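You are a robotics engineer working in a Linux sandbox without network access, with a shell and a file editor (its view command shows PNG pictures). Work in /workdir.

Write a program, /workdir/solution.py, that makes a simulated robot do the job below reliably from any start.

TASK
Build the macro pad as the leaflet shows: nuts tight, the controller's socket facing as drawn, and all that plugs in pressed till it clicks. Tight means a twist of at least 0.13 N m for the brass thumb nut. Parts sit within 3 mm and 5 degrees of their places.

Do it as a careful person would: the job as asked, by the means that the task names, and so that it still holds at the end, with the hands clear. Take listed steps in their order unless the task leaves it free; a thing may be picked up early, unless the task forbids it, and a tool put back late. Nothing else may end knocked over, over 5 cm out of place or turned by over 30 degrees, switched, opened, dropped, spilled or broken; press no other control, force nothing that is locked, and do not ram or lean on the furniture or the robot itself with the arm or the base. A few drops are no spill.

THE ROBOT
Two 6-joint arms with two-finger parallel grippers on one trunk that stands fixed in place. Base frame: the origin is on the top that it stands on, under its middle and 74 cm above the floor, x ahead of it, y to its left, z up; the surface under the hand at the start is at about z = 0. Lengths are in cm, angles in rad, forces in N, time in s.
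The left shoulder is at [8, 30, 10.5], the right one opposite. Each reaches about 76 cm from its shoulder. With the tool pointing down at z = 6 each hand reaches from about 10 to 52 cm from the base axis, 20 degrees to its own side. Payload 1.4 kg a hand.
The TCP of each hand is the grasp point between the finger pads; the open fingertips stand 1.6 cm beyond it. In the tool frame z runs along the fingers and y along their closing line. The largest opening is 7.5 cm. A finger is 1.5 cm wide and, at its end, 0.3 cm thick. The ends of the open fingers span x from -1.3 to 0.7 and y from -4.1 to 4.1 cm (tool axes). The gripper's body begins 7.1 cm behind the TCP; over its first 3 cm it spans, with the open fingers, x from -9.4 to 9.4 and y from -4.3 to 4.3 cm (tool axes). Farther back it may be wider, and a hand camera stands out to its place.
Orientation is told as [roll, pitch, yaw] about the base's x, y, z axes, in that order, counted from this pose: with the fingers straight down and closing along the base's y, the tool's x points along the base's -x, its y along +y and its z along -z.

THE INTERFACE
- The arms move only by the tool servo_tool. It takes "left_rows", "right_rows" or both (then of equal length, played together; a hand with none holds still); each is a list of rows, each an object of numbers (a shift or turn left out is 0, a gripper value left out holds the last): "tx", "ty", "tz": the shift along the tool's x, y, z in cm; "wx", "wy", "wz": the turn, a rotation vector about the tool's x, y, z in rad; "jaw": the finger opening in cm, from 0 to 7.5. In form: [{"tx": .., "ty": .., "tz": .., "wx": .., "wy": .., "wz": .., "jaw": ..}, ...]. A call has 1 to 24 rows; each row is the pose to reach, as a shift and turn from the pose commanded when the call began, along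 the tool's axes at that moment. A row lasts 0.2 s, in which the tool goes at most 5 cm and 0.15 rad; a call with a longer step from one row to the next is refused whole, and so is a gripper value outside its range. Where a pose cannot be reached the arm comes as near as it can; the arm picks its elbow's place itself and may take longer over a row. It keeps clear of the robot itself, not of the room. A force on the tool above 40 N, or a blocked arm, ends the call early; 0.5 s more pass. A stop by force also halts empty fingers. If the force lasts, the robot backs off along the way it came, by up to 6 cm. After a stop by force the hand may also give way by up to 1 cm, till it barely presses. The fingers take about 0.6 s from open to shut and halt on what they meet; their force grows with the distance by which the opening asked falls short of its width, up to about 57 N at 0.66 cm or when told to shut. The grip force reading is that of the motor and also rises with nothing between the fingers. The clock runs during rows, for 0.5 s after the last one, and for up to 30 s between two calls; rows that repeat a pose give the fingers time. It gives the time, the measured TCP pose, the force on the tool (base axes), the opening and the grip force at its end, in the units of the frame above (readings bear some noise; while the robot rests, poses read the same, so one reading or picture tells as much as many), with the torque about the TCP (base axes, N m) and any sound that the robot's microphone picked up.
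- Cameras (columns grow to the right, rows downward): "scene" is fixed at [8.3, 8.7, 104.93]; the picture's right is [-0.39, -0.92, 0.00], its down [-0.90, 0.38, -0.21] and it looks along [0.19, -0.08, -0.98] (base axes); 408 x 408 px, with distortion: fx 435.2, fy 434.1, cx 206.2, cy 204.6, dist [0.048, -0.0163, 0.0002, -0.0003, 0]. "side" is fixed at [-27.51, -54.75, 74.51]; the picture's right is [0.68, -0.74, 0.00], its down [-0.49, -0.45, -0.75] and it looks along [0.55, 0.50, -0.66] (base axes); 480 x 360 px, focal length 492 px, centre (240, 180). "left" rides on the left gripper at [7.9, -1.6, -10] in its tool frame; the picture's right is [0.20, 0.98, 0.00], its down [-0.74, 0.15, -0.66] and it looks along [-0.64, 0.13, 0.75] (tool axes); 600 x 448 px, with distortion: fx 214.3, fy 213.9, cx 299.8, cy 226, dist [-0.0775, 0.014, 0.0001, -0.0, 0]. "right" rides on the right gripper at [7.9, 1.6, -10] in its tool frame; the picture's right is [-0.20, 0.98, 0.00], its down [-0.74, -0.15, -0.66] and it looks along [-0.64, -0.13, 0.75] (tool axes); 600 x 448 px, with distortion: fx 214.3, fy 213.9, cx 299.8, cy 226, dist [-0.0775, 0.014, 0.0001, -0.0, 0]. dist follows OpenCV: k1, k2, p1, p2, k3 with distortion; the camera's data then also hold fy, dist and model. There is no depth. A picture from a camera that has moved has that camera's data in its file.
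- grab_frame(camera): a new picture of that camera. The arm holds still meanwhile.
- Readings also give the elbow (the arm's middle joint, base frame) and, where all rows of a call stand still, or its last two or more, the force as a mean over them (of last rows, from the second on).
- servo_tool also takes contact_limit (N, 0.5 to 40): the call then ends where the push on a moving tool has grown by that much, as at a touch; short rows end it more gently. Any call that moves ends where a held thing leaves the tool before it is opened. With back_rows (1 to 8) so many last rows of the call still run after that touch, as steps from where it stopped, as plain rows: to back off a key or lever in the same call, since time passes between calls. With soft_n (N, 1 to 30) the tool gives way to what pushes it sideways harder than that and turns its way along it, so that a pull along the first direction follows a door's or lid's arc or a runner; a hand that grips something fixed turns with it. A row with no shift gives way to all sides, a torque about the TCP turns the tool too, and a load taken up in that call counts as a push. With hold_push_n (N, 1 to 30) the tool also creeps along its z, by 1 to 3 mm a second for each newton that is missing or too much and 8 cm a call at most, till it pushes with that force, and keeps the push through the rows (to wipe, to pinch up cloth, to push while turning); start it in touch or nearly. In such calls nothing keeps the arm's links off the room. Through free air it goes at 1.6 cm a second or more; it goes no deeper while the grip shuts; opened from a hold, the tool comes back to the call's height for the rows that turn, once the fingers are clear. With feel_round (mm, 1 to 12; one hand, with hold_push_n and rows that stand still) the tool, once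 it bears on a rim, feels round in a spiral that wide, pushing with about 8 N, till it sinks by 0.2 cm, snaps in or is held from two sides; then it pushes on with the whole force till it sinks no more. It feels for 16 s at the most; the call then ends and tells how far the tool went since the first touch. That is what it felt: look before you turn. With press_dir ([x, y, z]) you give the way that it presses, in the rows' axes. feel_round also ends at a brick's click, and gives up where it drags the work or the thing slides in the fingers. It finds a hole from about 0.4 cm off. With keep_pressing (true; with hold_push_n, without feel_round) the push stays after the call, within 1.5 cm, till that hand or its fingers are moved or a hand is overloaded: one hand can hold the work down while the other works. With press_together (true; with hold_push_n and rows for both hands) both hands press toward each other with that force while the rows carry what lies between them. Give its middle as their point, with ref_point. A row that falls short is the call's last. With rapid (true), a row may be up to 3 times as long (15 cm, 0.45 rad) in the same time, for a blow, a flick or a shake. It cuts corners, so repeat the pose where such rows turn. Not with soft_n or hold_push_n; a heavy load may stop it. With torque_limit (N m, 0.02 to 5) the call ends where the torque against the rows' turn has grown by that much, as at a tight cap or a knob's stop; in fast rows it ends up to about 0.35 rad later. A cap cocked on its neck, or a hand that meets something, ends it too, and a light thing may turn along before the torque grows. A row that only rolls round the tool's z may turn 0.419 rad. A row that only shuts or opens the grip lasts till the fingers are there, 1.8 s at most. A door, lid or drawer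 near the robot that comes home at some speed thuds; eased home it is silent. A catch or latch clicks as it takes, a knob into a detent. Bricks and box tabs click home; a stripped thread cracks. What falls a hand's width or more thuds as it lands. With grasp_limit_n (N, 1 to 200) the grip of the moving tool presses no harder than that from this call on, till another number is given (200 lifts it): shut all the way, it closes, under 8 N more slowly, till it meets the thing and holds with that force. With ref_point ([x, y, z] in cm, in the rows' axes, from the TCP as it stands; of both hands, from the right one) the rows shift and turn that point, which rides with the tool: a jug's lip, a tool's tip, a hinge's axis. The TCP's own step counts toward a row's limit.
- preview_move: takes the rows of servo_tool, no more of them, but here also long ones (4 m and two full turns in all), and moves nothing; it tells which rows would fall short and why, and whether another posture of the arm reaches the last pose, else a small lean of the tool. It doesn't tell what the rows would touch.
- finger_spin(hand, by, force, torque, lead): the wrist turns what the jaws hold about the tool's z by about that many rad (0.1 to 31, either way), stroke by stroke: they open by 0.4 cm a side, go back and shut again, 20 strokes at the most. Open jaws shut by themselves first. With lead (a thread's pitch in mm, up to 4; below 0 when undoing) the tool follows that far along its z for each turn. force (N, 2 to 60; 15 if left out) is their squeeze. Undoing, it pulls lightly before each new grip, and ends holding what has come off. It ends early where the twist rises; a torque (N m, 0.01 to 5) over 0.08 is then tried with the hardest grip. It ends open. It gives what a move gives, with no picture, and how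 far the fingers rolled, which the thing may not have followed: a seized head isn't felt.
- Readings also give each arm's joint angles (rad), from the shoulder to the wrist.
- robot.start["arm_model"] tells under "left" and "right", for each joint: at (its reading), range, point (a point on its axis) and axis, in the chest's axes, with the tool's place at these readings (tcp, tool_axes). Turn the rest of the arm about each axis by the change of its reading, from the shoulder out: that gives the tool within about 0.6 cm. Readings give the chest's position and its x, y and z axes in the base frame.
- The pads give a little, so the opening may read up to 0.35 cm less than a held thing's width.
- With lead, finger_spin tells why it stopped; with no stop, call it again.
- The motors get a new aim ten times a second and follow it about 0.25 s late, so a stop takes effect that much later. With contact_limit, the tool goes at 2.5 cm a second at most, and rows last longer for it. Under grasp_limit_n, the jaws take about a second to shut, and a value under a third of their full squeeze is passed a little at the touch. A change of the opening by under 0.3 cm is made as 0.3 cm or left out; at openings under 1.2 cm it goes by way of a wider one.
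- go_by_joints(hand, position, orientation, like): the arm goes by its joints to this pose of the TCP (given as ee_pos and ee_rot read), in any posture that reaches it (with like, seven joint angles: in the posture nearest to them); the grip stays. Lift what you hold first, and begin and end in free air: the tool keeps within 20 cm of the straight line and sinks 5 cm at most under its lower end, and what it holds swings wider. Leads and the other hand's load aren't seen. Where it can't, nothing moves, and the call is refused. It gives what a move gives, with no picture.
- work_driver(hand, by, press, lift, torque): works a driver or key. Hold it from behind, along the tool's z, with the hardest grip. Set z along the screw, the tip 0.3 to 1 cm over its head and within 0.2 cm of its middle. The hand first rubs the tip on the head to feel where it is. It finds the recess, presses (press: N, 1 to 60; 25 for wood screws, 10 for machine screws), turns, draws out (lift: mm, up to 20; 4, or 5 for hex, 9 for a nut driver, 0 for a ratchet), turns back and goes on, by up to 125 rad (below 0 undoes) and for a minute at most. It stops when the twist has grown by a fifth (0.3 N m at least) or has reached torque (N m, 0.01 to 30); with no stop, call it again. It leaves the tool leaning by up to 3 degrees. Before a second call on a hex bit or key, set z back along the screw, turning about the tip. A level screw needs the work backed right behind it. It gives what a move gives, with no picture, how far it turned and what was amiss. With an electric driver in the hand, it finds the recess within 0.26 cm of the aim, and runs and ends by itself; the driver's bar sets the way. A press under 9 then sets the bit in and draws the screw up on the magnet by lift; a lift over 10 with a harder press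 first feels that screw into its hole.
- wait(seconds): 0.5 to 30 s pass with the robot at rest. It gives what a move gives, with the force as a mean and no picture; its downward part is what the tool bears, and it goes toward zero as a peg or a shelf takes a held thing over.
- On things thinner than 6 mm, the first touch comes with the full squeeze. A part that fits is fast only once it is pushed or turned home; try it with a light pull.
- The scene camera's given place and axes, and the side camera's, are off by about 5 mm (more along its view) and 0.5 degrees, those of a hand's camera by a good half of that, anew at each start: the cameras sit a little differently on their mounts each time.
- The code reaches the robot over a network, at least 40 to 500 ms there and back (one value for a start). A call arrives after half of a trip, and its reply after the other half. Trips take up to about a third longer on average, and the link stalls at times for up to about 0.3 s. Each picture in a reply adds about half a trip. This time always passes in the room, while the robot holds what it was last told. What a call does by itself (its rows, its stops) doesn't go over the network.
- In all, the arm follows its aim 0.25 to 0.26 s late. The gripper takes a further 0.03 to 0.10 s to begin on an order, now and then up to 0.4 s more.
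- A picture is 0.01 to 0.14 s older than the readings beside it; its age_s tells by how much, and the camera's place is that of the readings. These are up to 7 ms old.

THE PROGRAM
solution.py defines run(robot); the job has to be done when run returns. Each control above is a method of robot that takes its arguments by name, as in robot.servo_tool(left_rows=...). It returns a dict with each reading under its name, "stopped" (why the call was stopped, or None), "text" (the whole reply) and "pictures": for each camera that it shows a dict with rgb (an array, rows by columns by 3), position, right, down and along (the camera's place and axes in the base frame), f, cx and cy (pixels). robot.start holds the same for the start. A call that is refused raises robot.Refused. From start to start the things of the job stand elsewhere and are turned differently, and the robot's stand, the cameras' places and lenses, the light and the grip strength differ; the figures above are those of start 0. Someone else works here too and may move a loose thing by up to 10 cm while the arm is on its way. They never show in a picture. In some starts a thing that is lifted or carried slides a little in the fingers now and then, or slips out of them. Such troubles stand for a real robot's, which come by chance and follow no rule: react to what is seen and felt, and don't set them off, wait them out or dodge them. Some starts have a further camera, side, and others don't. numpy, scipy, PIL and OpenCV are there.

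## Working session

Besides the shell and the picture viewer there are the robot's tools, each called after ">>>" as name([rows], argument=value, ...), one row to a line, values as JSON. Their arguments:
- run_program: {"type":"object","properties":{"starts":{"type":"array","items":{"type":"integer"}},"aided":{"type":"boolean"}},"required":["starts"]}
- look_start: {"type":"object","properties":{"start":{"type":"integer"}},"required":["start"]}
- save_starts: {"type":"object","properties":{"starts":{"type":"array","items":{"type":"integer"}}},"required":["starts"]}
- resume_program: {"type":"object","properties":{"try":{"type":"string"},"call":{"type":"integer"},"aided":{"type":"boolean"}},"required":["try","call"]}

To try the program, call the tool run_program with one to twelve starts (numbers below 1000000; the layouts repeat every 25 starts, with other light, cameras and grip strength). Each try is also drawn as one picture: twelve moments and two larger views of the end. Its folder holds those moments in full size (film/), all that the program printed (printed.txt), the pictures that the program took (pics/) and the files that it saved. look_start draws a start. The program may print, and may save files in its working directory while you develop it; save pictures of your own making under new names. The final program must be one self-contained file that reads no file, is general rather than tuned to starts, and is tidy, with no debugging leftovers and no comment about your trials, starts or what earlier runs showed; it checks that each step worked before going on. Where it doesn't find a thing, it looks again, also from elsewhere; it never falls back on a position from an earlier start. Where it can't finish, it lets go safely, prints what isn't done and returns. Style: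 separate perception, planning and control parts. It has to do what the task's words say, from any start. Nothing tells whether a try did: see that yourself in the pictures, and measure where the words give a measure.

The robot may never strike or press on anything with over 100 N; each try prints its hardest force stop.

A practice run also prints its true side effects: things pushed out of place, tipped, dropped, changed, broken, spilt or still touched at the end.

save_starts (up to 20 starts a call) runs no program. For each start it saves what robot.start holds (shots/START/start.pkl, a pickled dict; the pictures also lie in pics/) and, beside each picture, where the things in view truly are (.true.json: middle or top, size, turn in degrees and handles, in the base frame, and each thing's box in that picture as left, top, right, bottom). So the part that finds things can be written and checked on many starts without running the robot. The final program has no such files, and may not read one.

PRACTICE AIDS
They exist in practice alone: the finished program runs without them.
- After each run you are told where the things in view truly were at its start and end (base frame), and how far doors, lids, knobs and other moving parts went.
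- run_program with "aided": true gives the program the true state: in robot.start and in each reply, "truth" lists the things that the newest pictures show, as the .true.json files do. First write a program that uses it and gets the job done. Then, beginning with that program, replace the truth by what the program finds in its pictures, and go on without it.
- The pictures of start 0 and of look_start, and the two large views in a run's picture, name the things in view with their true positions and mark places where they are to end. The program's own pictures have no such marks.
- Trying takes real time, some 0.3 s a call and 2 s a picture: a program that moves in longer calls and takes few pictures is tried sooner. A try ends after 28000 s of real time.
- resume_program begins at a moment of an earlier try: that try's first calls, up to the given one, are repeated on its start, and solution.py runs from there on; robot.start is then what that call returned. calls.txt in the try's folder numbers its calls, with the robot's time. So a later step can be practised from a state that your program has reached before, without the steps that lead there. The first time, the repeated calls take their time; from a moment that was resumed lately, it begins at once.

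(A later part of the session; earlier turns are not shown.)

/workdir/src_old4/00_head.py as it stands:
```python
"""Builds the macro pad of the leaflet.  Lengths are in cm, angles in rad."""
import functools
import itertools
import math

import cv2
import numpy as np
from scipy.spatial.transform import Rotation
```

```bash
cd /workdir; cat src/00_head.py src/10_geometry.py src/20_kinematics.py src/25_kit.py src/30_view.py
```

```text
"""Builds the macro pad of the leaflet.  Lengths are in cm, angles in rad."""
import collections
import functools
import itertools
import math

import cv2
import numpy as np
from scipy.spatial.transform import Rotation

# ================================================================ geometry

UP = np.array([0.0, 0.0, 1.0])
TOOL_DOWN = np.diag([-1.0, 1.0, -1.0])


def norm(v):
    return math.sqrt(np.dot(v, v))


def cross(a, b):
    return np.array([a[1] * b[2] - a[2] * b[1], a[2] * b[0] - a[0] * b[2], a[0] * b[1] - a[1] * b[0]])


def unit(v):
    return v / np.maximum(np.linalg.norm(v, axis=-1, keepdims=True), 1e-12)


def rotation(vector):
    return cv2.Rodrigues(np.asarray(vector, float))[0]


def turn_vector(matrix):
    return Rotation.from_matrix(matrix[:3, :3]).as_rotvec()


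def pose(rot=np.eye(3), shift=(0, 0, 0)):
    out = np.eye(4)
    out[:3, :3], out[:3, 3] = rot, shift
    return out


def shifted(x=0.0, y=0.0, z=0.0):
    return pose(shift=(x, y, z))


def flat_pose(x=0.0, y=0.0, z=0.0, yaw=0.0):
    return pose(rotation(UP * yaw), (x, y, z))


def twisted(twist):
    """The pose given by a shift and a rotation vector."""
    return pose(rotation(twist[3:]), twist[:3])


def twist_of(frame):
    return np.r_[frame[:3, 3], turn_vector(frame)]


def inverse(frame):
    return pose(frame[:3, :3].T, -frame[:3, :3].T @ frame[:3, 3])


def adjoint(frame):
    """Takes a small motion (shift, turn) from a frame's axes to its parent's."""
    turn, out = frame[:3, :3], np.zeros((6, 6))
    out[:3, :3] = out[3:, 3:] = turn
    out[:3, 3:] = np.cross(frame[:3, 3], turn.T).T
    return out


def carry(frame, points):
    return np.asarray(points, float) @ frame[:3, :3].T + frame[:3, 3]


def distance(first, second):
    """How far apart two poses are, seen from above."""
    return norm(first[:2, 3] - second[:2, 3])


def yaw_of(frame):
    return math.atan2(frame[1, 0], frame[0, 0])


def tilt_of(frame):
    return math.acos(np.clip(frame[2, 2], -1, 1))


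def wrapped(angle, period=2 * math.pi):
    return (angle + period / 2) % period - period / 2


def tool_pose(position, yaw=0.0, pitch=0.0):
    return pose(rotation(UP * yaw) @ rotation([0, pitch, 0]) @ TOOL_DOWN, position)


def hand_yaw(hand):
    return math.atan2(-hand[0, 1], hand[1, 1])


def levelled(frame, height):
    return flat_pose(frame[0, 3], frame[1, 3], height, yaw_of(frame))


def blend(start, end, share):
    """The pose a share of the way from one pose to another."""
    turn = rotation(share * turn_vector(start[:3, :3].T @ end[:3, :3]))
    return pose(start[:3, :3] @ turn, start[:3, 3] + share * (end[:3, 3] - start[:3, 3]))


# ================================================================ arm model

JOINTS = [0, 1, 3, 4, 5, 6]      # the third of the seven readings is a dummy


def angle_about(axis, start, end):
    start, end = start - axis * (axis @ start), end - axis * (axis @ end)
    return math.atan2(axis @ cross(start, end), start @ end)


class Chain:
    """Forward and inverse kinematics of one arm as its motors tell them."""

    def __init__(self, model, chest):
        self.rest = np.array(model["at"])[JOINTS]
        self.limits = np.array(model["range"])[JOINTS]
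        self.axes = unit(np.array(model["axis"])[JOINTS])
        self.points = np.array(model["point"])[JOINTS] + chest
        axes = Rotation.from_matrix(np.array(model["tool_axes"]).T).as_matrix()
        self.tool = pose(axes, np.array(model["tcp"]) + chest)
        self.wrist = self.points[5] + self.axes[5] * (self.axes[5] @ (self.points[4] - self.points[5]))
        self.foot = self.points[0][:2]

    def forward(self, joints):
        """The tool's pose, and each joint's axis and a point on it."""
        frame, axes, points = np.eye(4), [], []
        for axis, point, angle in zip(self.axes, self.points, joints - self.rest):
            axes.append(frame[:3, :3] @ axis)
            points.append(carry(frame, point))
            turn = rotation(axis * angle)
            frame = frame @ pose(turn, point - turn @ point)
        return frame @ self.tool, np.array(axes), np.array(points)

    def solve(self, target, stretch=False):
        """The elbow-up joint angles for a tool pose, limits aside; if it is too far, None or a stretched arm."""
        swing, hinge, _, _, nod, roll = self.axes
        base, shoulder, elbow, knuckle = self.points[:4]
        motion = target @ inverse(self.tool)
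        wrist = carry(motion, self.wrist)
        q1 = angle_about(swing, self.wrist - base, wrist - base)
        back = rotation(-q1 * swing)
        wrist, turn = base + back @ (wrist - base), back @ motion[:3, :3]
        side = hinge @ cross(nod, roll)
        q5 = (math.asin(np.clip(hinge @ turn @ roll, -1, 1)) - math.asin(hinge @ roll)) * np.sign(side)
        pitch = angle_about(hinge, rotation(q5 * nod) @ roll, turn @ roll)
        q6 = angle_about(roll, nod, rotation(-q5 * nod) @ rotation(-pitch * hinge) @ turn @ nod)
        span = wrist + rotation(pitch * hinge) @ (knuckle - self.wrist) - shoulder
        upper, fore = elbow - shoulder, knuckle - elbow
        cosine = (span @ span - upper @ upper - fore @ fore) / (2 * norm(upper) * norm(fore))
        if abs(cosine) > 1 and not stretch:
            return None
        q3 = math.acos(np.clip(cosine, -1, 1)) - angle_about(hinge, upper, fore)
        q2 = angle_about(hinge, upper + rotation(q3 * hinge) @ fore, span)
        joints = self.rest + [q1, q2, q3, pitch - q2 - q3, q5, q6]
        joints[[0, 5]] = wrapped(joints[[0, 5]])
        return joints

    def slack(self, joints):
        """How far each joint is from the nearer end of its range."""
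        return np.minimum(joints - self.limits[:, 0], self.limits[:, 1] - joints)


class Body:
    """Where a hand and its camera truly are: the motors' readings with the errors found in pictures.

    The errors are, six numbers each: the readings' origin, the joints' zeros, the joints' sag and
    the camera's mount.
    """

    SPREAD = np.r_[[1.5] * 3, [0.02] * 3, [0.02] * 3, 0.06, 0.04, 0.05, [0.005] * 6, [0.05] * 3, [0.005] * 3]
    MASSES = (1.0, 1.0, 0.5, 0.9)     # upper arm, forearm, wrist, hand (kg, roughly)

    def __init__(self, side, start):
        self.side = side
        self.chain = Chain(start["arm_model"][side], np.array(start["chest position"]))
        picture = start["pictures"][side]
        axes = Rotation.from_matrix(np.c_[picture["right"], picture["down"], picture["along"]])
        self.mount = inverse(read_pose(start, side)) @ pose(axes.as_matrix(), picture["position"])
        self.errors = np.zeros(len(self.SPREAD))

    def loads(self, joints):
        """The weight's torque on each joint (N m)."""
        tool, axes, points = self.chain.forward(joints)
        middles = [(points[1] + points[2]) / 2, (points[2] + points[3]) / 2, points[4], carry(tool, [-3, 0, -10])]
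        torques = np.zeros(6)
        for last, middle, mass in zip((1, 2, 4, 5), middles, self.MASSES):
            torques[:last + 1] += (np.cross(middle - points, -UP * mass * 0.098) * axes).sum(1)[:last + 1]
        return torques

    def _origin(self):
        foot = shifted(*self.chain.foot)
        return foot @ twisted(self.errors[:6]) @ inverse(foot)

    def camera_in_hand(self):
        return twisted(self.errors[18:]) @ self.mount

    def joints(self, reading):
        """The true joint angles at a reading of the tool's pose."""
        joints = self.chain.solve(self._origin() @ reading, stretch=True)
        return joints + self.errors[6:12] + self.errors[12:18] * self.loads(joints)

    def hand(self, reading):
        """The hand's true pose at a reading of the tool's pose."""
        return self.chain.forward(self.joints(reading))[0]

    def reading_for(self, hand):
        """What the tool's pose reads when the hand has this true pose."""
        joints = self.chain.solve(hand, stretch=True) - self.errors[6:12]
        unloaded = joints - self.errors[12:18] * self.loads(joints)
        unloaded = joints - self.errors[12:18] * self.loads(unloaded)
        return inverse(self._origin()) @ self.chain.forward(unloaded)[0]

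    def slack(self, joints):
        """How far each joint is from the nearer end of its range, truly or by its reading."""
        return np.minimum(self.chain.slack(joints), self.chain.slack(joints - self.errors[6:12]))

    def posture(self, hand, least_slack=0.04):
        """The true joint angles for a pose of the hand; None if it is out of reach."""
        joints = self.chain.solve(hand)
        return joints if joints is not None and self.slack(joints).min() > least_slack else None

    def leaning(self, hand, most=0.9):
        """The pose with the fingers leant outward as little as is needed to reach it; None if that won't do."""
        outward = unit(hand[:2, 3] - self.chain.foot)
        for lean in np.arange(0, most + 0.01, 0.05):
            leant = pose(rotation(lean * np.array([outward[1], -outward[0], 0])) @ hand[:3, :3], hand[:3, 3])
            if self.posture(leant, 0.02) is not None:
                return leant
        return None

    def arm_balls(self, joints):
        """Balls (x, y, z, radius) that fill the arm from its foot to its forearm."""
        _, _, points = self.chain.forward(joints)
        foot = np.r_[self.chain.foot, 3.0]
        links = ((foot, points[1], 3, 4.4), (points[1], points[2], 8, 3.8), (points[2], points[3], 8, 3.8))
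        return np.array([np.r_[a + (b - a) * share, radius] for a, b, count, radius in links
                         for share in np.linspace(0, 1, count)])

    def hand_balls(self, joints):
        """Balls that fill the wrist, the gripper's body and the camera."""
        tool, _, points = self.chain.forward(joints)
        lens, motor = self.mount[:3, 3], points[4] + 2.0 * unit(points[4] - carry(tool, [-4.4, 0, -16.6]))
        local = [(x, y, -8.7, 2.0) for x in (-7.6, -4.4, -1.2) for y in (-3, 0, 3)] + [(-4.4, 0, z, 3.6) for z in (-12, -16)]
        local += [(*(lens + [0.3, 0, -0.8]), 2.0), (4, lens[1], -12.5, 1.6), (1, lens[1], -14, 1.6)]
        local = np.array(local, float)
        local[:, :3] = carry(tool, local[:, :3])
        return np.vstack([local, np.r_[points[4], 4.2], np.r_[motor, 3.6], np.r_[points[3], 4.2], np.r_[(points[3] + points[4]) / 2, 4.2]])

    def error_twists(self, reading):
        """How each error moves the camera: one column each, a shift at the origin and a turn."""
        joints = self.joints(reading)
        tool, axes, points = self.chain.forward(joints)
        hinges = np.vstack([np.cross(points, axes).T, axes.T])
        return np.hstack([adjoint(shifted(*self.chain.foot)), hinges, hinges * self.loads(joints), adjoint(tool)])


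def read_pose(reply, side):
    turn = Rotation.from_euler("xyz", reply[side + "_ee_rot"]).as_matrix()
    return pose(turn @ TOOL_DOWN, reply[side + "_ee_pos"])


# ================================================================ the kit, as the leaflet draws it

# The pad's axes: u runs from the controller to the knob, the USB socket faces +v, z is up.
HALF_LENGTH, HALF_WIDTH = 10.0, 2.8
POST_U, POST_TOP, PAD_TOP = 8.8, 3.2, 3.8
STICK_TOP = 1.2
CONTROLLER_U, KNOB_U = -5.8, 5.4
KEY_U = {"red": -3.25, "yellow": -1.35, "green": 0.55, "blue": 2.45}

# Colours, as ranges of brightness, warmth and greenness (see tones).
SHADES = {
    "grey": ((-1.0, 0.45), (0.11, 0.24), (-0.05, 0.03)),
    "white": ((0.05, 1.2), (0.14, 0.33), (-0.04, 0.04)),
    "cork": ((-0.6, 0.4), (0.62, 0.95), (0.0, 0.11)),
    "orange": ((-0.6, 0.4), (1.0, 1.9), (-0.1, 0.14)),
    "board": ((-1.3, 0.4), (-0.3, 0.25), (0.17, 1.0)),
    "black": ((-3.0, -0.85), (-0.2, 0.35), (-0.12, 0.1)),
    "neutral": ((-3.0, 2.0), (0.12, 0.3), (-0.13, 0.04)),
    "glare": ((0.6, 2.0), (0.15, 1.2), (-0.05, 0.3)),
    "red": ((-1.3, 0.8), (0.55, 1.7), (-0.7, -0.15)),
    "yellow": ((-1.2, 0.9), (0.6, 1.7), (0.15, 0.6)),
    "green": ((-1.4, 0.6), (-0.15, 0.25), (0.22, 0.8)),
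    "blue": ((-1.4, 0.5), (-1.3, -0.25), (-0.16, 0.08)),
    "sheen": ((-1.4, 0.9), (-1.3, -0.17), (-0.16, 0.06)),
    "purple": ((-1.5, 0.3), (-0.2, 0.17), (-0.6, -0.13)),
}
NEUTRAL = np.array([0.0, 0.1, 0.0])      # between the table and what has no colour


def rim_samples(u, v, half_u, half_v, corner, inward=False):
    """Points (u, v) along a rounded rectangle, each with the direction that leads off the plate."""
    rows = []
    for quarter in range(4):
        angle = quarter * math.pi / 2
        out, along = np.array([math.cos(angle), math.sin(angle)]), np.array([-math.sin(angle), math.cos(angle)])
        deep, long = (half_u, half_v) if quarter % 2 == 0 else (half_v, half_u)
        straight = long - max(corner, 0.25)
        if straight > 0.1:
            rows += [np.r_[out * deep + along * t, out] for t in np.linspace(-straight, straight, int(5 * straight) + 2)]
        for turn in (0.39, 1.18) if corner > 0.2 else ():
            slant = out * math.cos(turn) + along * math.sin(turn)
            rows.append(np.r_[out * (deep - corner) + along * (long - corner) + slant * corner, slant])
    return (np.array(rows) + [u, v, 0, 0]) * ([1, 1, -1, -1] if inward else 1)


def slab(half_u, half_v, *heights, u=0.0, v=0.0):
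    return np.array([(u + a * half_u, v + b * half_v, z) for z in heights for a in (-1, 1) for b in (-1, 1)])


def disc(radius, *heights):
    return np.array([(radius * math.cos(a), radius * math.sin(a), z) for z in heights
                     for a in np.linspace(0, 2 * math.pi, 24, endpoint=False)])


class Plate:
    """A layer of the pad.  Its frame's origin is the middle of its top."""

    half_sizes = np.array([HALF_LENGTH, HALF_WIDTH])
    balls = np.array([(u, v, 0, 1.2) for u in np.linspace(-9, 9, 7) for v in (-1.8, 1.8)])

    def __init__(self, name, shade, thickness, windows=(), fittings=(), telltales=(), top=0.0, holed=True):
        self.name, self.shades, self.thickness = name, (shade,), thickness
        self.windows = list(windows)                     # u, half length, half width
        self.fittings = list(fittings)                   # the same, for things that stand on it
        self.telltales = np.array(telltales)             # points that have its shade only if it is turned end for end
        self.turns = 1 if len(telltales) else 2          # in how many ways it looks the same
        self.rest, self.top = thickness, top             # its frame's height on the table; its top's height in its frame
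        self.corners = slab(HALF_LENGTH + 0.1, HALF_WIDTH + 0.1, 0, -thickness)
        rims = [rim_samples(0, 0, HALF_LENGTH, HALF_WIDTH, 0.6)]
        rims += [rim_samples(u, 0, half_u, half_v, 0, True) for u, half_u, half_v in windows]
        rims += [rim_samples(u, 0, 0.3, 0.3, 0.3, True) for u in (-POST_U, POST_U) if holed]
        samples = np.vstack(rims)
        self.points, self.normals = (np.c_[samples[:, i:i + 2], np.zeros(len(samples))] for i in (0, 2))
        self.vague = 1.0 + (np.abs(np.abs(samples[:, 0]) - POST_U) + np.abs(samples[:, 1]) < 0.5)
< truncated lines 346-376 >
...([plate.thickness for plate in LAYERS])))
HALF_TURN = flat_pose(yaw=math.pi)


class Part:
    """A small part.  Its frame's origin is the middle of its foot; its axes are the pad's once it is in place."""

    def __init__(self, name, shades, turns, body, trim=(), share=0.4, least=0.55):
        self.name, self.shades = name, shades      # its own shade, then others that it shows
        self.share = share                         # the least part of it that has its own shade
        self.least = least                         # the least score at which something counts as this part
        self.turns = turns                         # in how many ways it looks the same; 0 if it is round
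        self.corners = np.vstack(body)
        self.trim = trim                           # solids on the body that have another colour
        self.half_sizes, self.rest, self.top = self.corners[:, :2].max(0), 0.0, self.corners[:, 2].max()
        self.balls = np.array([(0, 0, 0.8, 1.0)])

    def outline(self, seen, rough):
        """The same as a plate's, along the part's silhouette."""
        pixels = seen(self.corners)
        loop = cv2.convexHull(pixels.astype(np.float32), returnPoints=False)[:, 0]
        loop = np.r_[loop, loop[0]]
        edges = np.diff(pixels[loop], axis=0)
        arc = np.r_[0, np.cumsum(np.linalg.norm(edges, axis=1))]
        places = (np.arange(40) + 0.5) * arc[-1] / 40
        points = np.stack([np.interp(places, arc, values) for values in self.corners[loop].T], 1)
        along = unit(edges)[np.clip(np.searchsorted(arc, places) - 1, 0, len(edges) - 1)]
        return points, np.c_[along[:, 1], -along[:, 0]], np.zeros(40), np.ones(40)


NUT = Part("nut", ("yellow", "glare"), 0, [disc(0.87, 0.3, 1.23), disc(0.8, 1.3)], [disc(0.2, 1.3)], share=0.05)
KNOB = Part("knob", ("black", "neutral"), 0, [disc(1.0, 0, 1.48), disc(0.9, 1.58)], share=0.2, least=0.7)
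CONTROLLER = Part("controller", ("blue", "sheen"), 1, [slab(0.9, 1.7, 0.64, 0.8)],
                  [slab(0.42, 0.33, 0.8, 1.1, v=1.45)] + [slab(0.06, 0.8, 0.8, 1.2, u=u) for u in (-0.42, 0.42)]
                  + [slab(0.48, 0.06, 0.8, 1.2, v=v) for v in (-0.74, 0.74)], share=0.1, least=0.4)
DISPLAY = Part("display", ("purple", "neutral", "black"), 2, [slab(0.74, 1.49, 0.57, 0.72), slab(0.62, 1.3, 0.98)], share=0.12, least=0.65)
SWITCHES = {colour: Part(colour + " switch", (colour,), 4, [slab(0.775, 0.775, 0.47, 0.57), slab(0.71, 0.71, 0.92),
                                                            slab(0.59, 0.59, 1.12)], [disc(0.17, 1.12, 1.5)])
            for colour in KEY_U}
CAPS = {colour: Part(colour + " keycap", (colour,), 4, [slab(0.875, 0.875, 0), slab(0.835, 0.835, 0.5),
                                                        slab(0.655, 0.655, 1.08)], [disc(0.38, 1.08)]) for colour in KEY_U}
PARTS = (NUT, KNOB, CONTROLLER, DISPLAY, *SWITCHES.values(), *CAPS.values())


class Seat:
    """Where a small part goes."""

    def __init__(self, part, layer, u, height, rim, mouth):
        self.part, self.layer = part, layer      # the layer that carries it
        self.place = np.array([u, 0.0, height])
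        self.rim = rim                           # how much higher the part stands if it misses the seat
        self.drop = rim - mouth                  # how far it sinks from there once it has found it


NUT_SEATS = [Seat(NUT, BASE, u, 2.05, 1.15, 0.53) for u in (-POST_U, POST_U)]
PLUG_SEATS = ([Seat(CONTROLLER, BOARD, CONTROLLER_U, 1.25, 0.5, 0.14), Seat(DISPLAY, BOARD, CONTROLLER_U, 2.05, 0.38, 0.16)]
              + [Seat(SWITCHES[colour], SWITCH_PLATE, u, 1.25, 0.5, 0.14) for colour, u in KEY_U.items()]
              + [Seat(CAPS[colour], SWITCH_PLATE, u, 2.42, 0.33, 0.13) for colour, u in KEY_U.items()]
              + [Seat(KNOB, BOARD, KNOB_U, 2.2, 1.05, 0.1)])


def turned_like(thing, frame, other):
    """Of the poses in which a thing looks as it does in the one given, the nearest to another."""
    gap = wrapped(yaw_of(other) - yaw_of(frame))
    return frame @ flat_pose(yaw=gap - wrapped(gap, 2 * math.pi / thing.turns) if thing.turns else gap)


# ================================================================ perception: pictures

TABLE_RGB = np.array([95.0, 105.0, 115.0])      # every picture is balanced to give the table this colour

ROUND = np.linspace(0, 2 * math.pi, 16, endpoint=False)

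# A finger, as corners of slices across it: x from, x to, thickness, z.
WIDE_OPEN, FINGERTIP = 7.5, 1.56
FINGER_SLICES = ((-0.55, 0.61, 0.28, FINGERTIP), (-2.53, 0.69, 0.65, -0.9), (-6.2, 0.8, 2.6, -5.3), (-7.0, 0.8, 2.6, -7.0))


def finger_corners(opening, side):
    return np.array([(x, side * (opening / 2 + y), z) for far, near, thick, z in FINGER_SLICES
                     for x in (far, near) for y in (0, thick)])


def box_corners(xs, ys, zs):
    return np.array([(x, y, z) for x in xs for y in ys for z in zs], float)


class Lens:
    def __init__(self, picture):
        self.focal = np.array([picture["f"], picture.get("fy", picture["f"])])
        self.middle = np.array([picture["cx"], picture["cy"]])
        self.bend = np.array(picture.get("dist", [0.0] * 5))[:2]
        self.height, self.width = picture["rgb"].shape[:2]

    def _stretch(self, flat):
        square = np.minimum((flat * flat).sum(-1, keepdims=True), 4.0)
        return 1 + self.bend[0] * square + self.bend[1] * square ** 2

    def project(self, points):
        """Pixels of points in the camera's frame; what lies behind it lands far outside."""
        flat = points[..., :2] / np.maximum(points[..., 2:], 1e-2)
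        return flat * self._stretch(flat) * self.focal + self.middle

    def rays(self, pixels):
        bent = (np.asarray(pixels, float) - self.middle) / self.focal
        flat = bent
        for _ in range(8):
            flat = bent / self._stretch(flat)
        return np.concatenate([flat, np.ones_like(flat[..., :1])], -1)


def sample(image, pixels, method=cv2.INTER_LINEAR, border=cv2.BORDER_REPLICATE):
    """The image's values at pixels of any array shape."""
    grid = np.clip(pixels, -1e4, 1e4).astype(np.float32)
    shape = grid.shape[:-1]
    if grid.ndim != 3:
        grid = grid.reshape(-1, 1, 2)
    return cv2.remap(image, grid, None, method, borderMode=border).reshape(shape + image.shape[2:])


def tones(rgb):
    """Brightness, warmth (red over blue) and greenness, as logarithms; the table's are all 0."""
    r, g, b = np.moveaxis(np.log((rgb + 10) / (TABLE_RGB + 10).astype(np.float32)), -1, 0)
    return np.stack([(r + g + b) / 3, r - b, g - (r + b) / 2], -1)


def fill_hull(image, pixels, value):
    if len(pixels) > 2:
        corners = np.round(np.clip(pixels, -2000, 2000) * 8).astype(np.int32)
        cv2.fillConvexPoly(image, cv2.convexHull(corners), value, shift=3)


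def beside_gripper(lens, body, opening):
    """The pixels of a hand's camera that its own gripper leaves free."""
    to_camera = inverse(body.camera_in_hand())
    solids = [box_corners((-8, -0.1), (-4.7, 4.7), (-6.9, -9.5)), box_corners((-8, -1), (-4, 4), (-9, -15))]
    for side in (-1, 1):
        corners = finger_corners(opening, side)
        solids += [corners[i:i + 8] for i in (0, 4, 8)]
    free = np.ones((lens.height, lens.width), np.uint8)
    for corners in solids:
        fill_hull(free, lens.project(carry(to_camera, corners)), 0)
    return free


class View:
    """A picture of a hand's camera, with the arm's state when it was taken."""

    def __init__(self, picture, body, reading, opening, robot_balls=(), last_table=TABLE_RGB):
        self.body, self.reading, self.opening = body, reading, opening
        self.lens = Lens(picture)
        self.raw = picture["rgb"]
        self.robot_balls = robot_balls
        self.shows_load = False      # whether what the hand holds was made out in it
        self.update()
        self.mask_robot()
        self.table = self._table_colour(last_table)

    def update(self):
        """Takes up the arm's latest calibration."""
        self.hand = self.body.hand(self.reading)
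        self.camera = self.hand @ self.body.camera_in_hand()

    def mask_robot(self):
        self.free = beside_gripper(self.lens, self.body, self.opening)
        self.forget()
        for ball in self.robot_balls:
            middle = carry(inverse(self.camera), ball[:3])
            if middle[2] > 0.3 * ball[3] and norm(middle) > 1.2 * ball[3]:
                first = unit(cross(middle, [1.0, 0.1, 0]))
                second = unit(cross(middle, first))
                rim = middle + ball[3] * (np.outer(np.cos(ROUND), first) + np.outer(np.sin(ROUND), second))
                fill_hull(self.free, self.lens.project(rim[rim[:, 2] > 0.5]), 0)

    def mask_solid(self, corners):
        """Leaves out what a convex thing hides."""
        fill_hull(self.free, self.project(corners), 0)
        self.forget("clearance", "bare")

    def _table_colour(self, last):
        small = cv2.resize(self.raw, None, fx=0.25, fy=0.25, interpolation=cv2.INTER_AREA).astype(float) + 1
        rgb = small[cv2.resize(self.free, small.shape[1::-1], interpolation=cv2.INTER_NEAREST) > 0]
        blue = np.log(rgb[:, 2] / rgb[:, 0])
        green = np.log(rgb[:, 1]) - np.log(rgb[:, 0] * rgb[:, 2]) / 2
        like = (blue > 0.07) & (blue < 0.42) & (np.abs(green - 0.01) < 0.07) & (rgb[:, 1] > 45)
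        if like.mean() < 0.08:
            return last
        counts, bins = np.histogram(blue[like], np.arange(0.07, 0.43, 0.01))
        usual = bins[np.convolve(counts, np.ones(5), "same").argmax()] + 0.005
        return np.median(rgb[like & (np.abs(blue - usual) < 0.03)], 0)

    def rgb(self):
        return cv2.GaussianBlur(self.raw.astype(np.float32), (0, 0), 0.7) * (TABLE_RGB / self.table).astype(np.float32)

    def tones(self):
        return tones(cv2.GaussianBlur(self.rgb, (0, 0), 0.7))

    def clearance(self):
        """Each pixel's distance from the gripper and from the picture's border."""
        framed = cv2.copyMakeBorder(self.free, 1, 1, 1, 1, cv2.BORDER_CONSTANT, value=0)
        return cv2.distanceTransform(framed, cv2.DIST_L2, 3)[1:-1, 1:-1]

    def bare(self):
        """The pixels that show bare table."""
        return cv2.erode((table_like(self.tones) & (self.clearance > 3)).astype(np.uint8), np.ones((2, 2)))

    def forget(self, *names):
        """Frees the working copies of the picture; they are made again when needed."""
        for name in names or ("rgb", "tones", "clearance"):
            self.__dict__.pop(name, None)

    def retire(self):
        """Frees the picture; only where it shows bare table is kept."""
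        self.bare = self.bare
        self.forget("raw", "free", "rgb", "tones", "clearance")

    def project(self, points):
        return self.lens.project(carry(inverse(self.camera), points))

    def shows(self, pixels, margin=2.0):
        return sample(self.clearance, pixels, cv2.INTER_NEAREST, cv2.BORDER_CONSTANT) > margin

    def on_plane(self, pixels, height):
        """Where the rays through these pixels meet a level plane; far away if they do not."""
        rays, eye = self.lens.rays(pixels) @ self.camera[:3, :3].T, self.camera[:3, 3]
        return eye + rays * (height - eye[2]) / np.minimum(rays[..., 2:], -1e-3)

    def sharpness(self, points):
        return level_sharpness(self.lens, self.camera, points)


def finger_rims(opening):
    """Points along the outlines of both fingertips as the hand's camera sees them, and the outlines' directions."""
    points, ways = [], []
    for side in (-1, 1):
        corners = finger_corners(opening, side)[[7, 3, 2, 0, 4]]
        for start, end, count in zip(corners, corners[1:], (8, 3, 3, 8)):
            points += [start + share * (end - start) for share in np.linspace(0.2, 0.8, count)]
            ways += [side * (end - start)] * count
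    return np.array(points), np.array(ways)


def camera_shift(views):
    """How far a hand's camera is from its stated place, judged by where its views show the fingertips."""
    grey = np.median([view.rgb.mean(-1) for view in views], 0).astype(np.float32)
    points, ways = finger_rims(views[0].opening)
    shift = np.zeros(3)

    def seen(local):
        return views[0].lens.project(carry(inverse(views[0].body.mount), local - shift))

    for reach in (9, 7, 4, 2, 2):
        pixels, offsets = seen(points), np.arange(-reach, reach + 0.1, 0.25)
        along = unit(seen(points + 0.01 * ways) - pixels)
        across = np.c_[-along[:, 1], along[:, 0]]
        profiles = sample(grey, pixels[:, None] + across[:, None] * offsets[:, None], cv2.INTER_CUBIC)
        gaps = offsets[np.gradient(profiles, axis=1).argmax(1)]
        effect = np.stack([((seen(points - 1e-3 * axis) - pixels) * across).sum(1) / 1e-3 for axis in np.eye(3)], 1)
        step = np.zeros(3)
        for _ in range(5):
            weighed = effect.T / ((reach / 6) ** 2 + (gaps - effect @ step) ** 2)
            step = np.linalg.solve(weighed @ effect + np.eye(3) / 0.3 ** 2, weighed @ gaps - shift / 0.3 ** 2)
        shift = shift + step
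    return shift


def level_sharpness(lens, camera, points):
    """Pixels per cm with which a camera sees a level surface at these points."""
    local = carry(inverse(camera), points)
    return lens.focal[0] * np.sqrt(np.abs(camera[2, 3] - points[..., 2]) / np.maximum(local[..., 2], 1.0) ** 3)


def table_like(tone):
    """Bare table, shadows included."""
    light, warm, green = np.moveaxis(tone, -1, 0)
    return (np.abs(warm) < 0.085) & (np.abs(green) < 0.055) & (light > -0.6) & (light < 0.4)


class Grid:
    """Cells over the table; rows run along x, columns along y."""

    def __init__(self, step, xs=(-8, 64), ys=(-100, 50)):
        self.step, self.corner = step, np.array([xs[0], ys[0]], float)
        self.x, self.y = np.meshgrid(np.arange(*xs, step), np.arange(*ys, step), indexing="ij")
        self.shape = self.x.shape

    def points(self, height):
        return np.stack([self.x, self.y, np.full(self.shape, float(height))], -1)

    def pixels(self, points):
        return ((np.asarray(points)[..., :2] - self.corner) / self.step)[..., ::-1]

    def place(self, pixels):
        return np.asarray(pixels, float)[..., ::-1] * self.step + self.corner


def mosaic(views, grid, height):
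    """The views' colours on a level plane, each cell from the view that shows it best, and how well."""
    points = grid.points(height)
    rgb, best = np.zeros(grid.shape + (3,), np.float32), np.zeros(grid.shape, np.float32)
    for view in views:
        pixels = view.project(points)
        worth = view.sharpness(points) * view.shows(pixels, 4)
        worth *= (view.camera[2, 3] - height) / np.linalg.norm(points - view.camera[:3, 3], axis=-1)
        better = worth > best
        rgb[better], best[better] = sample(view.rgb, pixels)[better], worth[better]
    return rgb, best
```

```bash
cd /workdir; sed -n 72,108p src/25_kit.py; cat src/32_plates.py src/33_parts.py src/34_atlas.py
```

```text
        samples = np.vstack(rims)
        self.points, self.normals = (np.c_[samples[:, i:i + 2], np.zeros(len(samples))] for i in (0, 2))
        self.vague = 1.0 + (np.abs(np.abs(samples[:, 0]) - POST_U) + np.abs(samples[:, 1]) < 0.5)

    def outline(self, seen, rough):
        """Points on the rims; for each, the way off the plate in the picture, its flank's width and its vagueness."""
        pixels = seen(self.points)
        along = unit(seen(self.points + 0.02 * np.cross(UP, self.normals)) - pixels)
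        across = np.c_[-along[:, 1], along[:, 0]]
        outward = ((seen(self.points + 0.02 * self.normals) - pixels) * across).sum(1) / 0.02
        across *= np.sign(outward)[:, None]
        flank = np.maximum(((seen(self.points - UP * self.thickness) - pixels) * across).sum(1), 0)
        points = self.points - np.outer(flank > 0, UP) * self.thickness * (1.0 if rough else 0.5)
        return [values[np.abs(outward) > 2.5] for values in (points, across, flank, self.vague)]

    def covers(self, u, v):
        """Whether the plate's top is at these places."""
        inside = (np.abs(u) < HALF_LENGTH) & (np.abs(v) < HALF_WIDTH)
        for middle, half_u, half_v in self.windows + self.fittings:
            inside &= (np.abs(u - middle) > half_u) | (np.abs(v) > half_v)
        return inside


BASE = Plate("base", "grey", 0.89, top=POST_TOP - 0.89, holed=False)
CORK = Plate("cork sheet", "cork", 0.2)
BOARD = Plate("circuit board", "board", 0.16, fittings=[(CONTROLLER_U, 0.85, 1.6), (KNOB_U, 0.6, 0.6)], top=2.0,
              telltales=np.vstack([slab(0.15, 0.3, 0.6, u=KNOB_U + 0.2), slab(0.4, 1.45, 0.35, u=CONTROLLER_U)]))
SPACER = Plate("spacer", "white", 0.2, [(0, 7.15, 2.0)])
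SWITCH_PLATE = Plate("switch plate", "white", 0.3,
                     [(CONTROLLER_U, 1.0, 1.8), (KNOB_U, 0.75, 0.75)] + [(u, 0.7, 0.7) for u in KEY_U.values()],
                     telltales=np.vstack([slab(0.4, 1.25, 0, u=CONTROLLER_U), slab(0.05, 0.3, 0, u=-3.55)]))
TOP_FRAME = Plate("top frame", "orange", 0.3, [(0, 7.15, 2.0)])
LAYERS = (BASE, CORK, BOARD, SPACER, SWITCH_PLATE, TOP_FRAME)
LAYER_TOP = dict(zip(LAYERS, np.cumsum([plate.thickness for plate in LAYERS])))
HALF_TURN = flat_pose(yaw=math.pi)


# ================================================================ perception: plates

TONE_BLUR = np.array([0.12, 0.04, 0.04], np.float32)
EDGE_MIX = np.array([[0.33, 0.33, 0.33], [1.0, 0, -0.85], [-0.6, 1.1, -0.5]], np.float32).T


def likeness(tone, *shades):
    """How well tones match any of these shades, from 0 to 1."""
    ranges = [np.array(SHADES[shade], np.float32).T for shade in shades]
    beyond = [np.maximum(np.maximum(low - tone, tone - high), 0) / TONE_BLUR for low, high in ranges]
    return np.exp(-0.5 * np.min([(far * far).sum(-1) for far in beyond], 0))


def steps_along(profiles, width):
    """At each place of the profiles, the mean over the samples before it less that over those after it."""
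    kernel = np.r_[np.ones(width), 0, -np.ones(width)].astype(np.float32) / width
    return cv2.filter2D(profiles, -1, kernel[None], borderType=cv2.BORDER_REPLICATE)


def trace_rims(view, thing, frame, reach):
    """Looks for a thing's rims within reach (pixels) of where its pose puts them.

    Gives, for the samples that the view shows: how the pose moves each across its rim, how far it
    is from the rim in the picture, that distance's spread (infinite where no rim is seen).
    """
    to_camera = inverse(view.camera) @ frame

    def seen(local):
        return view.lens.project(carry(to_camera, local))

    points, across, flank, vague = thing.outline(seen, reach >= 4)
    pixels = seen(points)
    keep = view.shows(pixels, 3) if len(points) else np.zeros(0, bool)
    if keep.sum() < 4:
        return np.zeros((0, 6)), np.zeros(0), np.zeros(0)
    points, pixels, across, flank, vague = (values[keep] for values in (points, pixels, across, flank, vague))

    pitch = 0.5 if reach < 4 else 1.0
    offsets = np.arange(-math.ceil(reach / pitch) - 4, math.ceil(reach / pitch) + 5) * pitch
    line = pixels[:, None] + across[:, None] * offsets[:, None]
    rgb = sample(view.rgb, line)
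    step = steps_along(likeness(tones(rgb), *thing.shades), 4)
    if reach < 4:
        slope = np.linalg.norm(steps_along(rgb @ EDGE_MIX, 1), axis=-1)
        worth = slope * np.clip(cv2.dilate(step, np.ones((1, 5))) / 0.3, 0, 1) / 3.0
    else:
        worth = step * 3.0 * np.exp(-0.5 * (offsets / reach) ** 2)
    worth = worth * view.shows(line, 2)
    rows, best = np.arange(len(worth)), worth[:, 4:-4].argmax(1) + 4
    before, peak, after = (worth[rows, best + i] for i in (-1, 0, 1))
    found = (peak > 1.0) & (peak >= before) & (peak >= after)
    gaps = offsets[best] + pitch * 0.5 * (before - after) / np.minimum(before - 2 * peak + after, -1e-6)
    spreads = (0.3 + 1.0 / np.maximum(peak, 1.0) + 1.2 * flank) if reach < 4 else reach / 4 + flank / 2
    moves = np.stack([((seen(points + 1e-3 * axis) - pixels) * across).sum(1) / 1e-3 for axis in np.eye(3)], 1)
    return np.hstack([moves, np.cross(points, moves)]), np.where(found, gaps, 0), np.where(found, spreads * vague, np.inf)


def rim_equations(effect, gaps, spreads, prior_firm, prior_pull):
    """Normal equations of the rim samples, with those that disagree with the rest weighed down."""
    step = np.zeros(6)
    for _ in range(4):
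        weights = 1 / (spreads ** 2 + (gaps - effect @ step) ** 2)
        weights *= 1 / (1 + ((gaps - effect @ step) / (3 * spreads)) ** 2)
        firm, pull = effect.T @ (effect * weights[:, None]), -effect.T @ (weights * gaps)
        step = -np.linalg.solve(firm + prior_firm, pull + prior_pull)
    agreeing = np.isfinite(spreads) & (np.abs(gaps - effect @ step) < 2 * spreads)
    return firm, pull, step, agreeing


class Fit:
    """The pose near a guess at which a thing's rims best match some views."""

    def __init__(self, views, thing, guess, spread, reaches):
        self.frame, prior = guess, np.diag(np.asarray(spread, float) ** -2)
        for reach in reaches:
            traces = [trace_rims(view, thing, self.frame, reach) for view in views]
            effect, gaps, spreads = (np.concatenate(part) for part in zip(*traces))
            prior_pull = prior @ twist_of(inverse(guess) @ self.frame)
            self.firm, pull, step, agreeing = rim_equations(effect, gaps, spreads, prior, prior_pull)
            self.frame = self.frame @ twisted(step)
        self.pull = pull + self.firm @ step
        self.agreeing, self.shown = int(agreeing.sum()), len(agreeing)      # how many samples agree, and of how many
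        crosswise = agreeing[np.abs(effect[:, 0]) > np.abs(effect[:, 1])]
        self.good = self.agreeing >= 25 and agreeing.mean() > 0.45 and crosswise.sum() >= max(3, 0.35 * len(crosswise))
        self.refuted = self.shown >= 50 and (agreeing.mean() < 0.3 or len(crosswise) >= 20 and crosswise.mean() < 0.15)


class Sighting(Fit):
    """What one view tells about a plate's pose relative to its camera."""

    def __init__(self, view, plate, guess, spread):
        super().__init__([view], plate, guess, spread * np.array([1, 1, 1, 0.12, 0.08, 0.08]), (8, 5, 3, 2, 2))
        self.view, self.relative = view, inverse(view.camera) @ self.frame
        into_plate = adjoint(inverse(self.frame) @ view.hand)
        noise = into_plate @ np.diag(VIEW_NOISE ** 2) @ into_plate.T
        loosen = np.linalg.inv(np.eye(6) + self.firm @ noise)
        self.firm, self.pull = loosen @ self.firm, loosen @ self.pull

    def linearised(self, frame):
        gap = twist_of(inverse(self.view.camera @ self.relative) @ frame)
        weight = 1 / (1 + gap @ self.firm @ gap / 12)
        return weight * self.firm, weight * (self.firm @ gap + self.pull)


def match_plate(plate, grid, evidence):
    """The level poses (x, y, yaw) at which a plate best covers the evidence for it, with their scores."""
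    span = np.arange(-28, 29) * grid.step
    x, y = np.meshgrid(span, span, indexing="ij")
    best, turns = np.full(grid.shape, -9.0, np.float32), np.zeros(grid.shape)
    for yaw in np.arange(0, 2 * math.pi / plate.turns, math.pi / 36):
        u, v = x * math.cos(yaw) + y * math.sin(yaw), y * math.cos(yaw) - x * math.sin(yaw)
        top = plate.covers(u, v)
        beside = ~top & (np.abs(u) < HALF_LENGTH + 1.0) & (np.abs(v) < HALF_WIDTH + 1.0)
        kernel = top / top.sum() - 0.8 * beside / beside.sum()
        score = cv2.filter2D(evidence, -1, kernel.astype(np.float32), borderType=cv2.BORDER_CONSTANT)
        turns[score > best] = yaw
        best = np.maximum(best, score)
    peaks = np.argwhere((best == cv2.dilate(best, np.ones((13, 13)))) & (best > 0.2))
    found = [(float(best[i, j]), (grid.x[i, j], grid.y[i, j], turns[i, j])) for i, j in peaks]
    return sorted(found, reverse=True)


def best_views(views, frame, count):
    """The views that show most of a plate, and most sharply."""
    marks = carry(frame, [(u, v, 0) for u in (-10, -5, 0, 5, 10) for v in (-2.8, 2.8)])
    worth = [(np.minimum(view.sharpness(marks), 12) * view.shows(view.project(marks), 4)).sum() for view in views]
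    return [views[i] for i in np.argsort(worth)[::-1][:count] if worth[i] > 20]


def lift_plate(views, plate, place):
    """A plate's full pose from its level pose in a mosaic, and the share of its rims that is seen."""
    height = plate.thickness + (0 if plate is BASE else STICK_TOP)
    level = flat_pose(place[0], place[1], height, place[2])
    views, fits = best_views(views, level, 5), []
    leans = [(0, 0)] if plate is BASE else [(0, 0), (0.25, 0), (-0.25, 0), (0, 0.08), (0, -0.08)]
    spread = [2, 2, 0.2, 0.03, 0.02, 0.2] if plate is BASE else [2, 2, 0.7, 0.15, 0.08, 0.2]
    for lean in leans if views else ():
        fit = Fit(views, plate, level @ twisted([0, 0, 0, *lean, 0]), spread, (12, 10, 7, 5, 3, 3))
        fits.append((fit.agreeing / max(fit.shown, 60), fit.frame))
        if fits[0][0] > 0.8:
            break
    share, frame = max(fits, key=lambda fit: fit[0], default=(0.0, level))
    return share, frame @ HALF_TURN if plate.turns == 1 and facing(views, plate, frame) < 0 else frame


def facing(views, plate, frame):
    """Above 0 if the views show a plate's ends where this pose puts them, below 0 if they are the other way round."""
    looks = []
    for turned in (frame @ HALF_TURN, frame):
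        seen = [(view, view.project(carry(turned, plate.telltales))) for view in views]
        alike = [likeness(sample(view.tones, pixels), *plate.shades)[view.shows(pixels)] for view, pixels in seen]
        looks.append(np.concatenate(alike + [[0.5]]).mean())
    return looks[0] - looks[1]


def over(thing, frame, points, margin):
    """Which points lie over or under a thing, and how far above its frame's plane."""
    local = carry(inverse(frame), points)
    return (np.abs(local[..., :2]) < thing.half_sizes + margin).all(-1), local[..., 2]


def find_plate(views, plate, allowed, known, refuted):
    """A plate's pose, or None if the views do not show it.

    It may lie partly under the known plates; poses that a close look has refuted count less.
    """
    def hidden(points):
        return np.any([over(other, frame, points, 0.3)[0] for other, frame in known] + [np.zeros(points.shape[:-1], bool)], 0)

    grid = Grid(0.4, (-8, 60), (-92, 40))
    rgb, worth = mosaic(views, grid, 1.2)
    evidence = (likeness(tones(rgb), *plate.shades) * (worth > 1) * allowed(grid.x, grid.y)).astype(np.float32)
    evidence[hidden(grid.points(1.2))] = 0.25
    matches = [(score, place) for score, place in match_plate(plate, grid, evidence)
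               if hidden(carry(flat_pose(*place[:2], 1.2, place[2]), plate.points)).mean() < 0.8]
    fits = [(0.85, None)]
    for score, place in matches[:3]:
        if score > 0.5 * matches[0][0]:
            share, frame = lift_plate(views, plate, place)
            in_sight = max(1 - hidden(carry(frame, plate.points)).mean(), 0.35)
            doubt = 0.15 * sum(distance(frame, old) < 0.8 for old in refuted)
            fits.append((min(share / in_sight, 1.0) + 0.5 * score - doubt, frame))
    return max(fits, key=lambda fit: fit[0])[1]


# ================================================================ perception: small parts

BLOB_HEIGHT = 0.75
ON_TABLE = np.array([0.5, 0.5, 0.03, 0.005, 0.005, 0.3])      # how far a part on the table may be from a first guess
IN_HAND = np.array([0.2, 0.2, 0.03, 0.02, 0.02, 0.04])        # the same in the fingers

Find = collections.namedtuple("Find", "part score frame")


def find_blobs(view, shade):
    """The places of the patches of a shade that are about as large as a small part."""
    low, high = np.array(SHADES[shade], np.float32).T
    mask = cv2.inRange(view.tones, low - TONE_BLUR / 2, high + TONE_BLUR / 2) & (255 * (view.clearance > 2)).astype(np.uint8)
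    _, _, stats, middles = cv2.connectedComponentsWithStats(cv2.morphologyEx(mask, cv2.MORPH_CLOSE, np.ones((5, 5))))
    places = view.on_plane(middles[1:], BLOB_HEIGHT)
    scales = view.lens.focal[0] / carry(inverse(view.camera), places)[:, 2]
    areas, spans = stats[1:, 4] / scales ** 2, stats[1:, 2:4].max(1) / scales
    return places[(areas > 0.35) & (stats[1:, 4] > 8) & (spans < 6.5) & (view.sharpness(places) > 3)]


def closest_views(views, place, count):
    """The views that show a small place best."""
    ring = place + disc(1.2, 0)[::3]
    worth = np.array([view.sharpness(place) * (view.camera[2, 3] / norm(view.camera[:3, 3] - place))
                      * view.shows(view.project(ring), 3).mean() ** 2 for view in views])
    return [views[i] for i in np.argsort(-worth)[:count] if worth[i] > max(1.0, 0.55 * worth.max())]


def resemblance(view, part, frame):
    """How well a drawing of the part's colour at this pose matches the view: 1 at best."""
    pixels = view.project(carry(frame, part.corners))
    corner = np.floor(pixels.min(0)) - 4
    width, height = np.minimum(np.ceil(pixels.max(0)) + 5 - corner, 200).astype(int)
    drawing = np.zeros((3 * height, 3 * width), np.uint8)
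    for solid, value in [(part.corners, 255)] + [(solid, 0) for solid in part.trim]:
        fill_hull(drawing, 3 * (view.project(carry(frame, solid)) - corner) + 1, value)
    drawn = cv2.GaussianBlur(cv2.resize(drawing, (width, height), interpolation=cv2.INTER_AREA) / 255, (0, 0), 1.0)
    window = np.stack(np.meshgrid(np.arange(width), np.arange(height)), -1) + corner
    shown, rgb = view.shows(window, 2), sample(view.rgb, window)
    drawn, tone = drawn[shown], tones(rgb[shown])
    own = likeness(tone, part.shades[0]) * drawn
    if own.sum() < 1:
        return 0.0
    tint = (tone - NEUTRAL) * ([1, 0, 0] if part is KNOB else [0, 1, 2])
    usual = own @ tint / own.sum()
    seen = np.clip(tint @ usual / (usual @ usual), 0, 1)
    for shade in part.shades[1:]:
        seen = np.maximum(seen, drawn * likeness(tone, shade))
    return (1 - ((seen - drawn) ** 2).sum() / (drawn ** 2).sum()) * min(1.0, own.sum() / drawn.sum() / part.share)


def fit_part(views, part, place):
    """The pose on the table near a place at which a part best matches the views."""
    fits = []
    for yaw in np.arange(0, math.pi / max(part.turns // 2, 1), 0.53) if part.turns else [0]:
        fit = Fit(views, part, flat_pose(*place[:2], 0, yaw), ON_TABLE, (8, 5, 4, 3, 2))
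        for turned in (fit.frame, fit.frame @ HALF_TURN) if part.turns == 1 else (fit.frame,):
            looks = np.mean(sorted(resemblance(view, part, turned) for view in views)[-2:])
            fits.append((0.75 * looks + 0.25 * fit.agreeing / max(fit.shown, 20), levelled(turned, 0)))
    return Find(part, *max(fits, key=lambda fit: fit[0]))


def find_parts(views, shades, allowed):
    """For each patch of these shades in an allowed place, the part that it is most like."""
    finds = []
    for shade in shades:
        places = np.vstack([find_blobs(view, shade) for view in views])
        places = places[allowed(places[:, 0], places[:, 1])]
        while len(places):
            close = np.linalg.norm(places[:, None] - places, axis=-1) < 1.0
            place = np.median(places[close[close.sum(1).argmax()]], 0)
            places = places[np.linalg.norm(places - place, axis=1) > 1.6]
            near = closest_views(views, place, 3)
            if near:
                fits = [fit_part(near, part, place) for part in PARTS if shade in part.shades]
                finds.append(max(fits, key=lambda find: find.score))
    kept = []
    for find in sorted(finds, key=lambda find: -find.score):
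        if find.score > find.part.least and all(distance(find.frame, other.frame) > 1.4 for other in kept):
            kept.append(find)
    return kept


def in_hand(view, thing, guess):
    """The pose of a thing in the fingers; None if the view does not show it well."""
    if thing in LAYERS:
        fit = Sighting(view, thing, guess, 0.3)
        if fit.good:
            return fit.frame
        lengthwise = (inverse(fit.frame) @ guess)[0, 3]      # with both ends hidden, the view can't tell this
        return fit.frame @ shifted(x=lengthwise) if fit.agreeing >= max(45, 0.75 * fit.shown) else None
    fit = Fit([view], thing, guess, IN_HAND, (5, 3, 2, 2))
    return fit.frame if fit.agreeing >= max(7, 0.65 * fit.shown) else None


# ================================================================ perception: the arms' errors

TIE_HEIGHT = 1.0
VIEW_NOISE = np.array([0.04] * 3 + [0.0025] * 3)      # what the arm's model leaves open in any one view


def tie_points(views):
    """Corners that two views both show: (view, other view, pixels in the one, pixels in the other)."""
    grid, half, reach = Grid(0.2, (-4, 50), (-90, 50)), 10, 18
    points, maps = grid.points(TIE_HEIGHT), []
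    for view in views:
        pixels = view.project(points)
        clear = view.shows(pixels, 3) & (view.sharpness(points) > 3.5)
        flat = np.clip(sample(view.rgb, pixels), 0, 255).astype(np.uint8) * clear[..., None]
        clear = cv2.erode(clear.astype(np.uint8), np.ones((2 * half + 1,) * 2), borderValue=0)
        strength = sum(cv2.cornerMinEigenVal(np.ascontiguousarray(flat[..., c]), 7) for c in range(3)) * clear
        peaks = np.argwhere((strength == cv2.dilate(strength, np.ones((15, 15)))) & (strength > 1.5e-3))
        maps.append((flat, clear, peaks))
        view.forget()
    ties = []
    for i, j in itertools.combinations(range(len(views)), 2):
        (flat, _, peaks), (other, clear, _), pairs = maps[i], maps[j], []
        for row, column in peaks[clear[tuple(peaks.T)] > 0]:
            top, left = max(row - half - reach, 0), max(column - half - reach, 0)
            patch = flat[row - half:row + half + 1, column - half:column + half + 1]
            score = cv2.matchTemplate(other[top:row + half + reach + 1, left:column + half + reach + 1],
                                      patch, cv2.TM_CCOEFF_NORMED)
            _, best, _, at = cv2.minMaxLoc(score)
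            if best > 0.7 and cv2.circle(score, at, 6, -1, -1).max() < best - 0.08:
                pairs.append([(column, row), (left + at[0] + half, top + at[1] + half)])
        if pairs:
            places = np.insert(grid.place(pairs), 2, TIE_HEIGHT, -1)
            ties.append((views[i], views[j], views[i].project(places[:, 0]), views[j].project(places[:, 1])))
    return ties


class Landmark:
    """A plate that stays where it is while views are taken of it."""

    def __init__(self, frame, rest_heights=()):
        self.frame, self.rest_heights, self.sightings = frame, rest_heights, []


class Atlas:
    """Finds the arms' errors, and the landmarks' poses with them, from what the views agree on."""

    def __init__(self, bodies):
        self.bodies, self.views, self.landmarks = bodies, [], []
        self.size = len(Body.SPREAD)

    def _span(self, view):
        first = self.bodies.index(view.body) * self.size
        return slice(first, first + self.size)

    def _step(self, curvature, slope):
        """Adds what is known of the errors beforehand, and moves them to where all agrees best."""
        count = len(self.bodies) * self.size
        firmness = np.tile(Body.SPREAD ** -2, len(self.bodies))
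        curvature[np.arange(count), np.arange(count)] += firmness
        slope[:count] += firmness * np.concatenate([body.errors for body in self.bodies])
        for index, body in enumerate(self.bodies):      # straight ahead of an arm, its readings are out by millimetres only
            span, ahead = slice(index * self.size, (index + 1) * self.size), np.r_[body.chain.foot + [34, 0], 12]
            effect = (adjoint(shifted(*-ahead)) @ body.error_twists(tool_pose(ahead)))[:3]
            curvature[span, span] += effect.T @ effect / 0.5 ** 2
            slope[span] += effect.T @ (body.hand(tool_pose(ahead))[:3, 3] - ahead) / 0.5 ** 2
        step = -np.linalg.solve(curvature, slope)
        for body, change in zip(self.bodies, step[:count].reshape(-1, self.size)):
            body.errors += change
        for view in self.views:
            view.update()
        return step[count:]

    def settle_ties(self, ties):
        """A first calibration, to a few millimetres."""
        count = len(self.bodies) * self.size
        for scale in (2.0, 1.2, 0.8, 0.5, 0.35, 0.25, 0.2):
            twists = {id(view): view.body.error_twists(view.reading) for view in self.views}
            curvature, slope = np.zeros((count, count)), np.zeros(count)
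            for first, second, *pixels in ties:
                gap, parallax, effect = 0, 0, np.zeros((len(pixels[0]), 2, count))
                for view, seen, sign in zip((first, second), pixels, (1, -1)):
                    spot = view.on_plane(seen, TIE_HEIGHT)
                    lean = (spot - view.camera[:3, 3])[:, :2] / (TIE_HEIGHT - view.camera[2, 3])
                    twist = twists[id(view)]
                    moved = twist[:3] + np.cross(twist[3:].T, spot[:, None]).transpose(0, 2, 1)
                    effect[:, :, self._span(view)] += sign * (moved[:, :2] - lean[:, :, None] * moved[:, 2:])
                    gap, parallax = gap + sign * spot[:, :2], parallax + sign * lean
                firm = np.linalg.inv(scale ** 2 * np.eye(2) + 0.6 ** 2 * parallax[:, :, None] * parallax[:, None])
                firm /= 1 + np.einsum("ni,nij,nj->n", gap, firm, gap)[:, None, None]
                curvature += np.einsum("nia,nib->ab", effect, firm @ effect, optimize=True)
                slope += np.einsum("nia,nij,nj->a", effect, firm, gap)
            self._step(curvature, slope)

    def settle(self, rounds=3):
        """The fine calibration, from the plates' outlines."""
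        count = len(self.bodies) * self.size
        total = count + 6 * len(self.landmarks)
        twists = {id(view): view.body.error_twists(view.reading) for view in self.views}
        for _ in range(rounds):
            curvature, slope = np.zeros((total, total)), np.zeros(total)
            for index, mark in enumerate(self.landmarks):
                own = slice(count + 6 * index, count + 6 * index + 6)
                into_mark = adjoint(inverse(mark.frame))
                for sighting in mark.sightings:
                    firm, pull = sighting.linearised(mark.frame)
                    span, effect = self._span(sighting.view), -into_mark @ twists[id(sighting.view)]
                    curvature[own, own] += firm
                    curvature[own, span] += firm @ effect
                    curvature[span, own] += effect.T @ firm
                    curvature[span, span] += effect.T @ firm @ effect
                    slope[own] += pull
                    slope[span] += effect.T @ pull
                firm, pull = resting(mark.frame, mark.rest_heights)
                curvature[own, own] += firm
                slope[own] += pull
            for mark, step in zip(self.landmarks, self._step(curvature, slope).reshape(-1, 6)):
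                mark.frame = mark.frame @ twisted(step)


def resting(frame, heights):
    """Curvature and slope that draw a plate that is nearly level to the nearest height at which it can rest."""
    gap = np.zeros(6)
    spread = np.array([3.0, 3.0, 3.0, 0.5, 0.5, 0.5])
    if len(heights) and tilt_of(frame) < 0.06:
        lean = frame[:3, :3].T @ UP
        gap[2:5] = min((frame[2, 3] - height for height in heights), key=abs), lean[1], -lean[0]
        spread[2:5] = 0.03, 0.004, 0.002
    firm = np.diag(1 / (spread ** 2 + gap ** 2))
    return firm, firm @ gap
```

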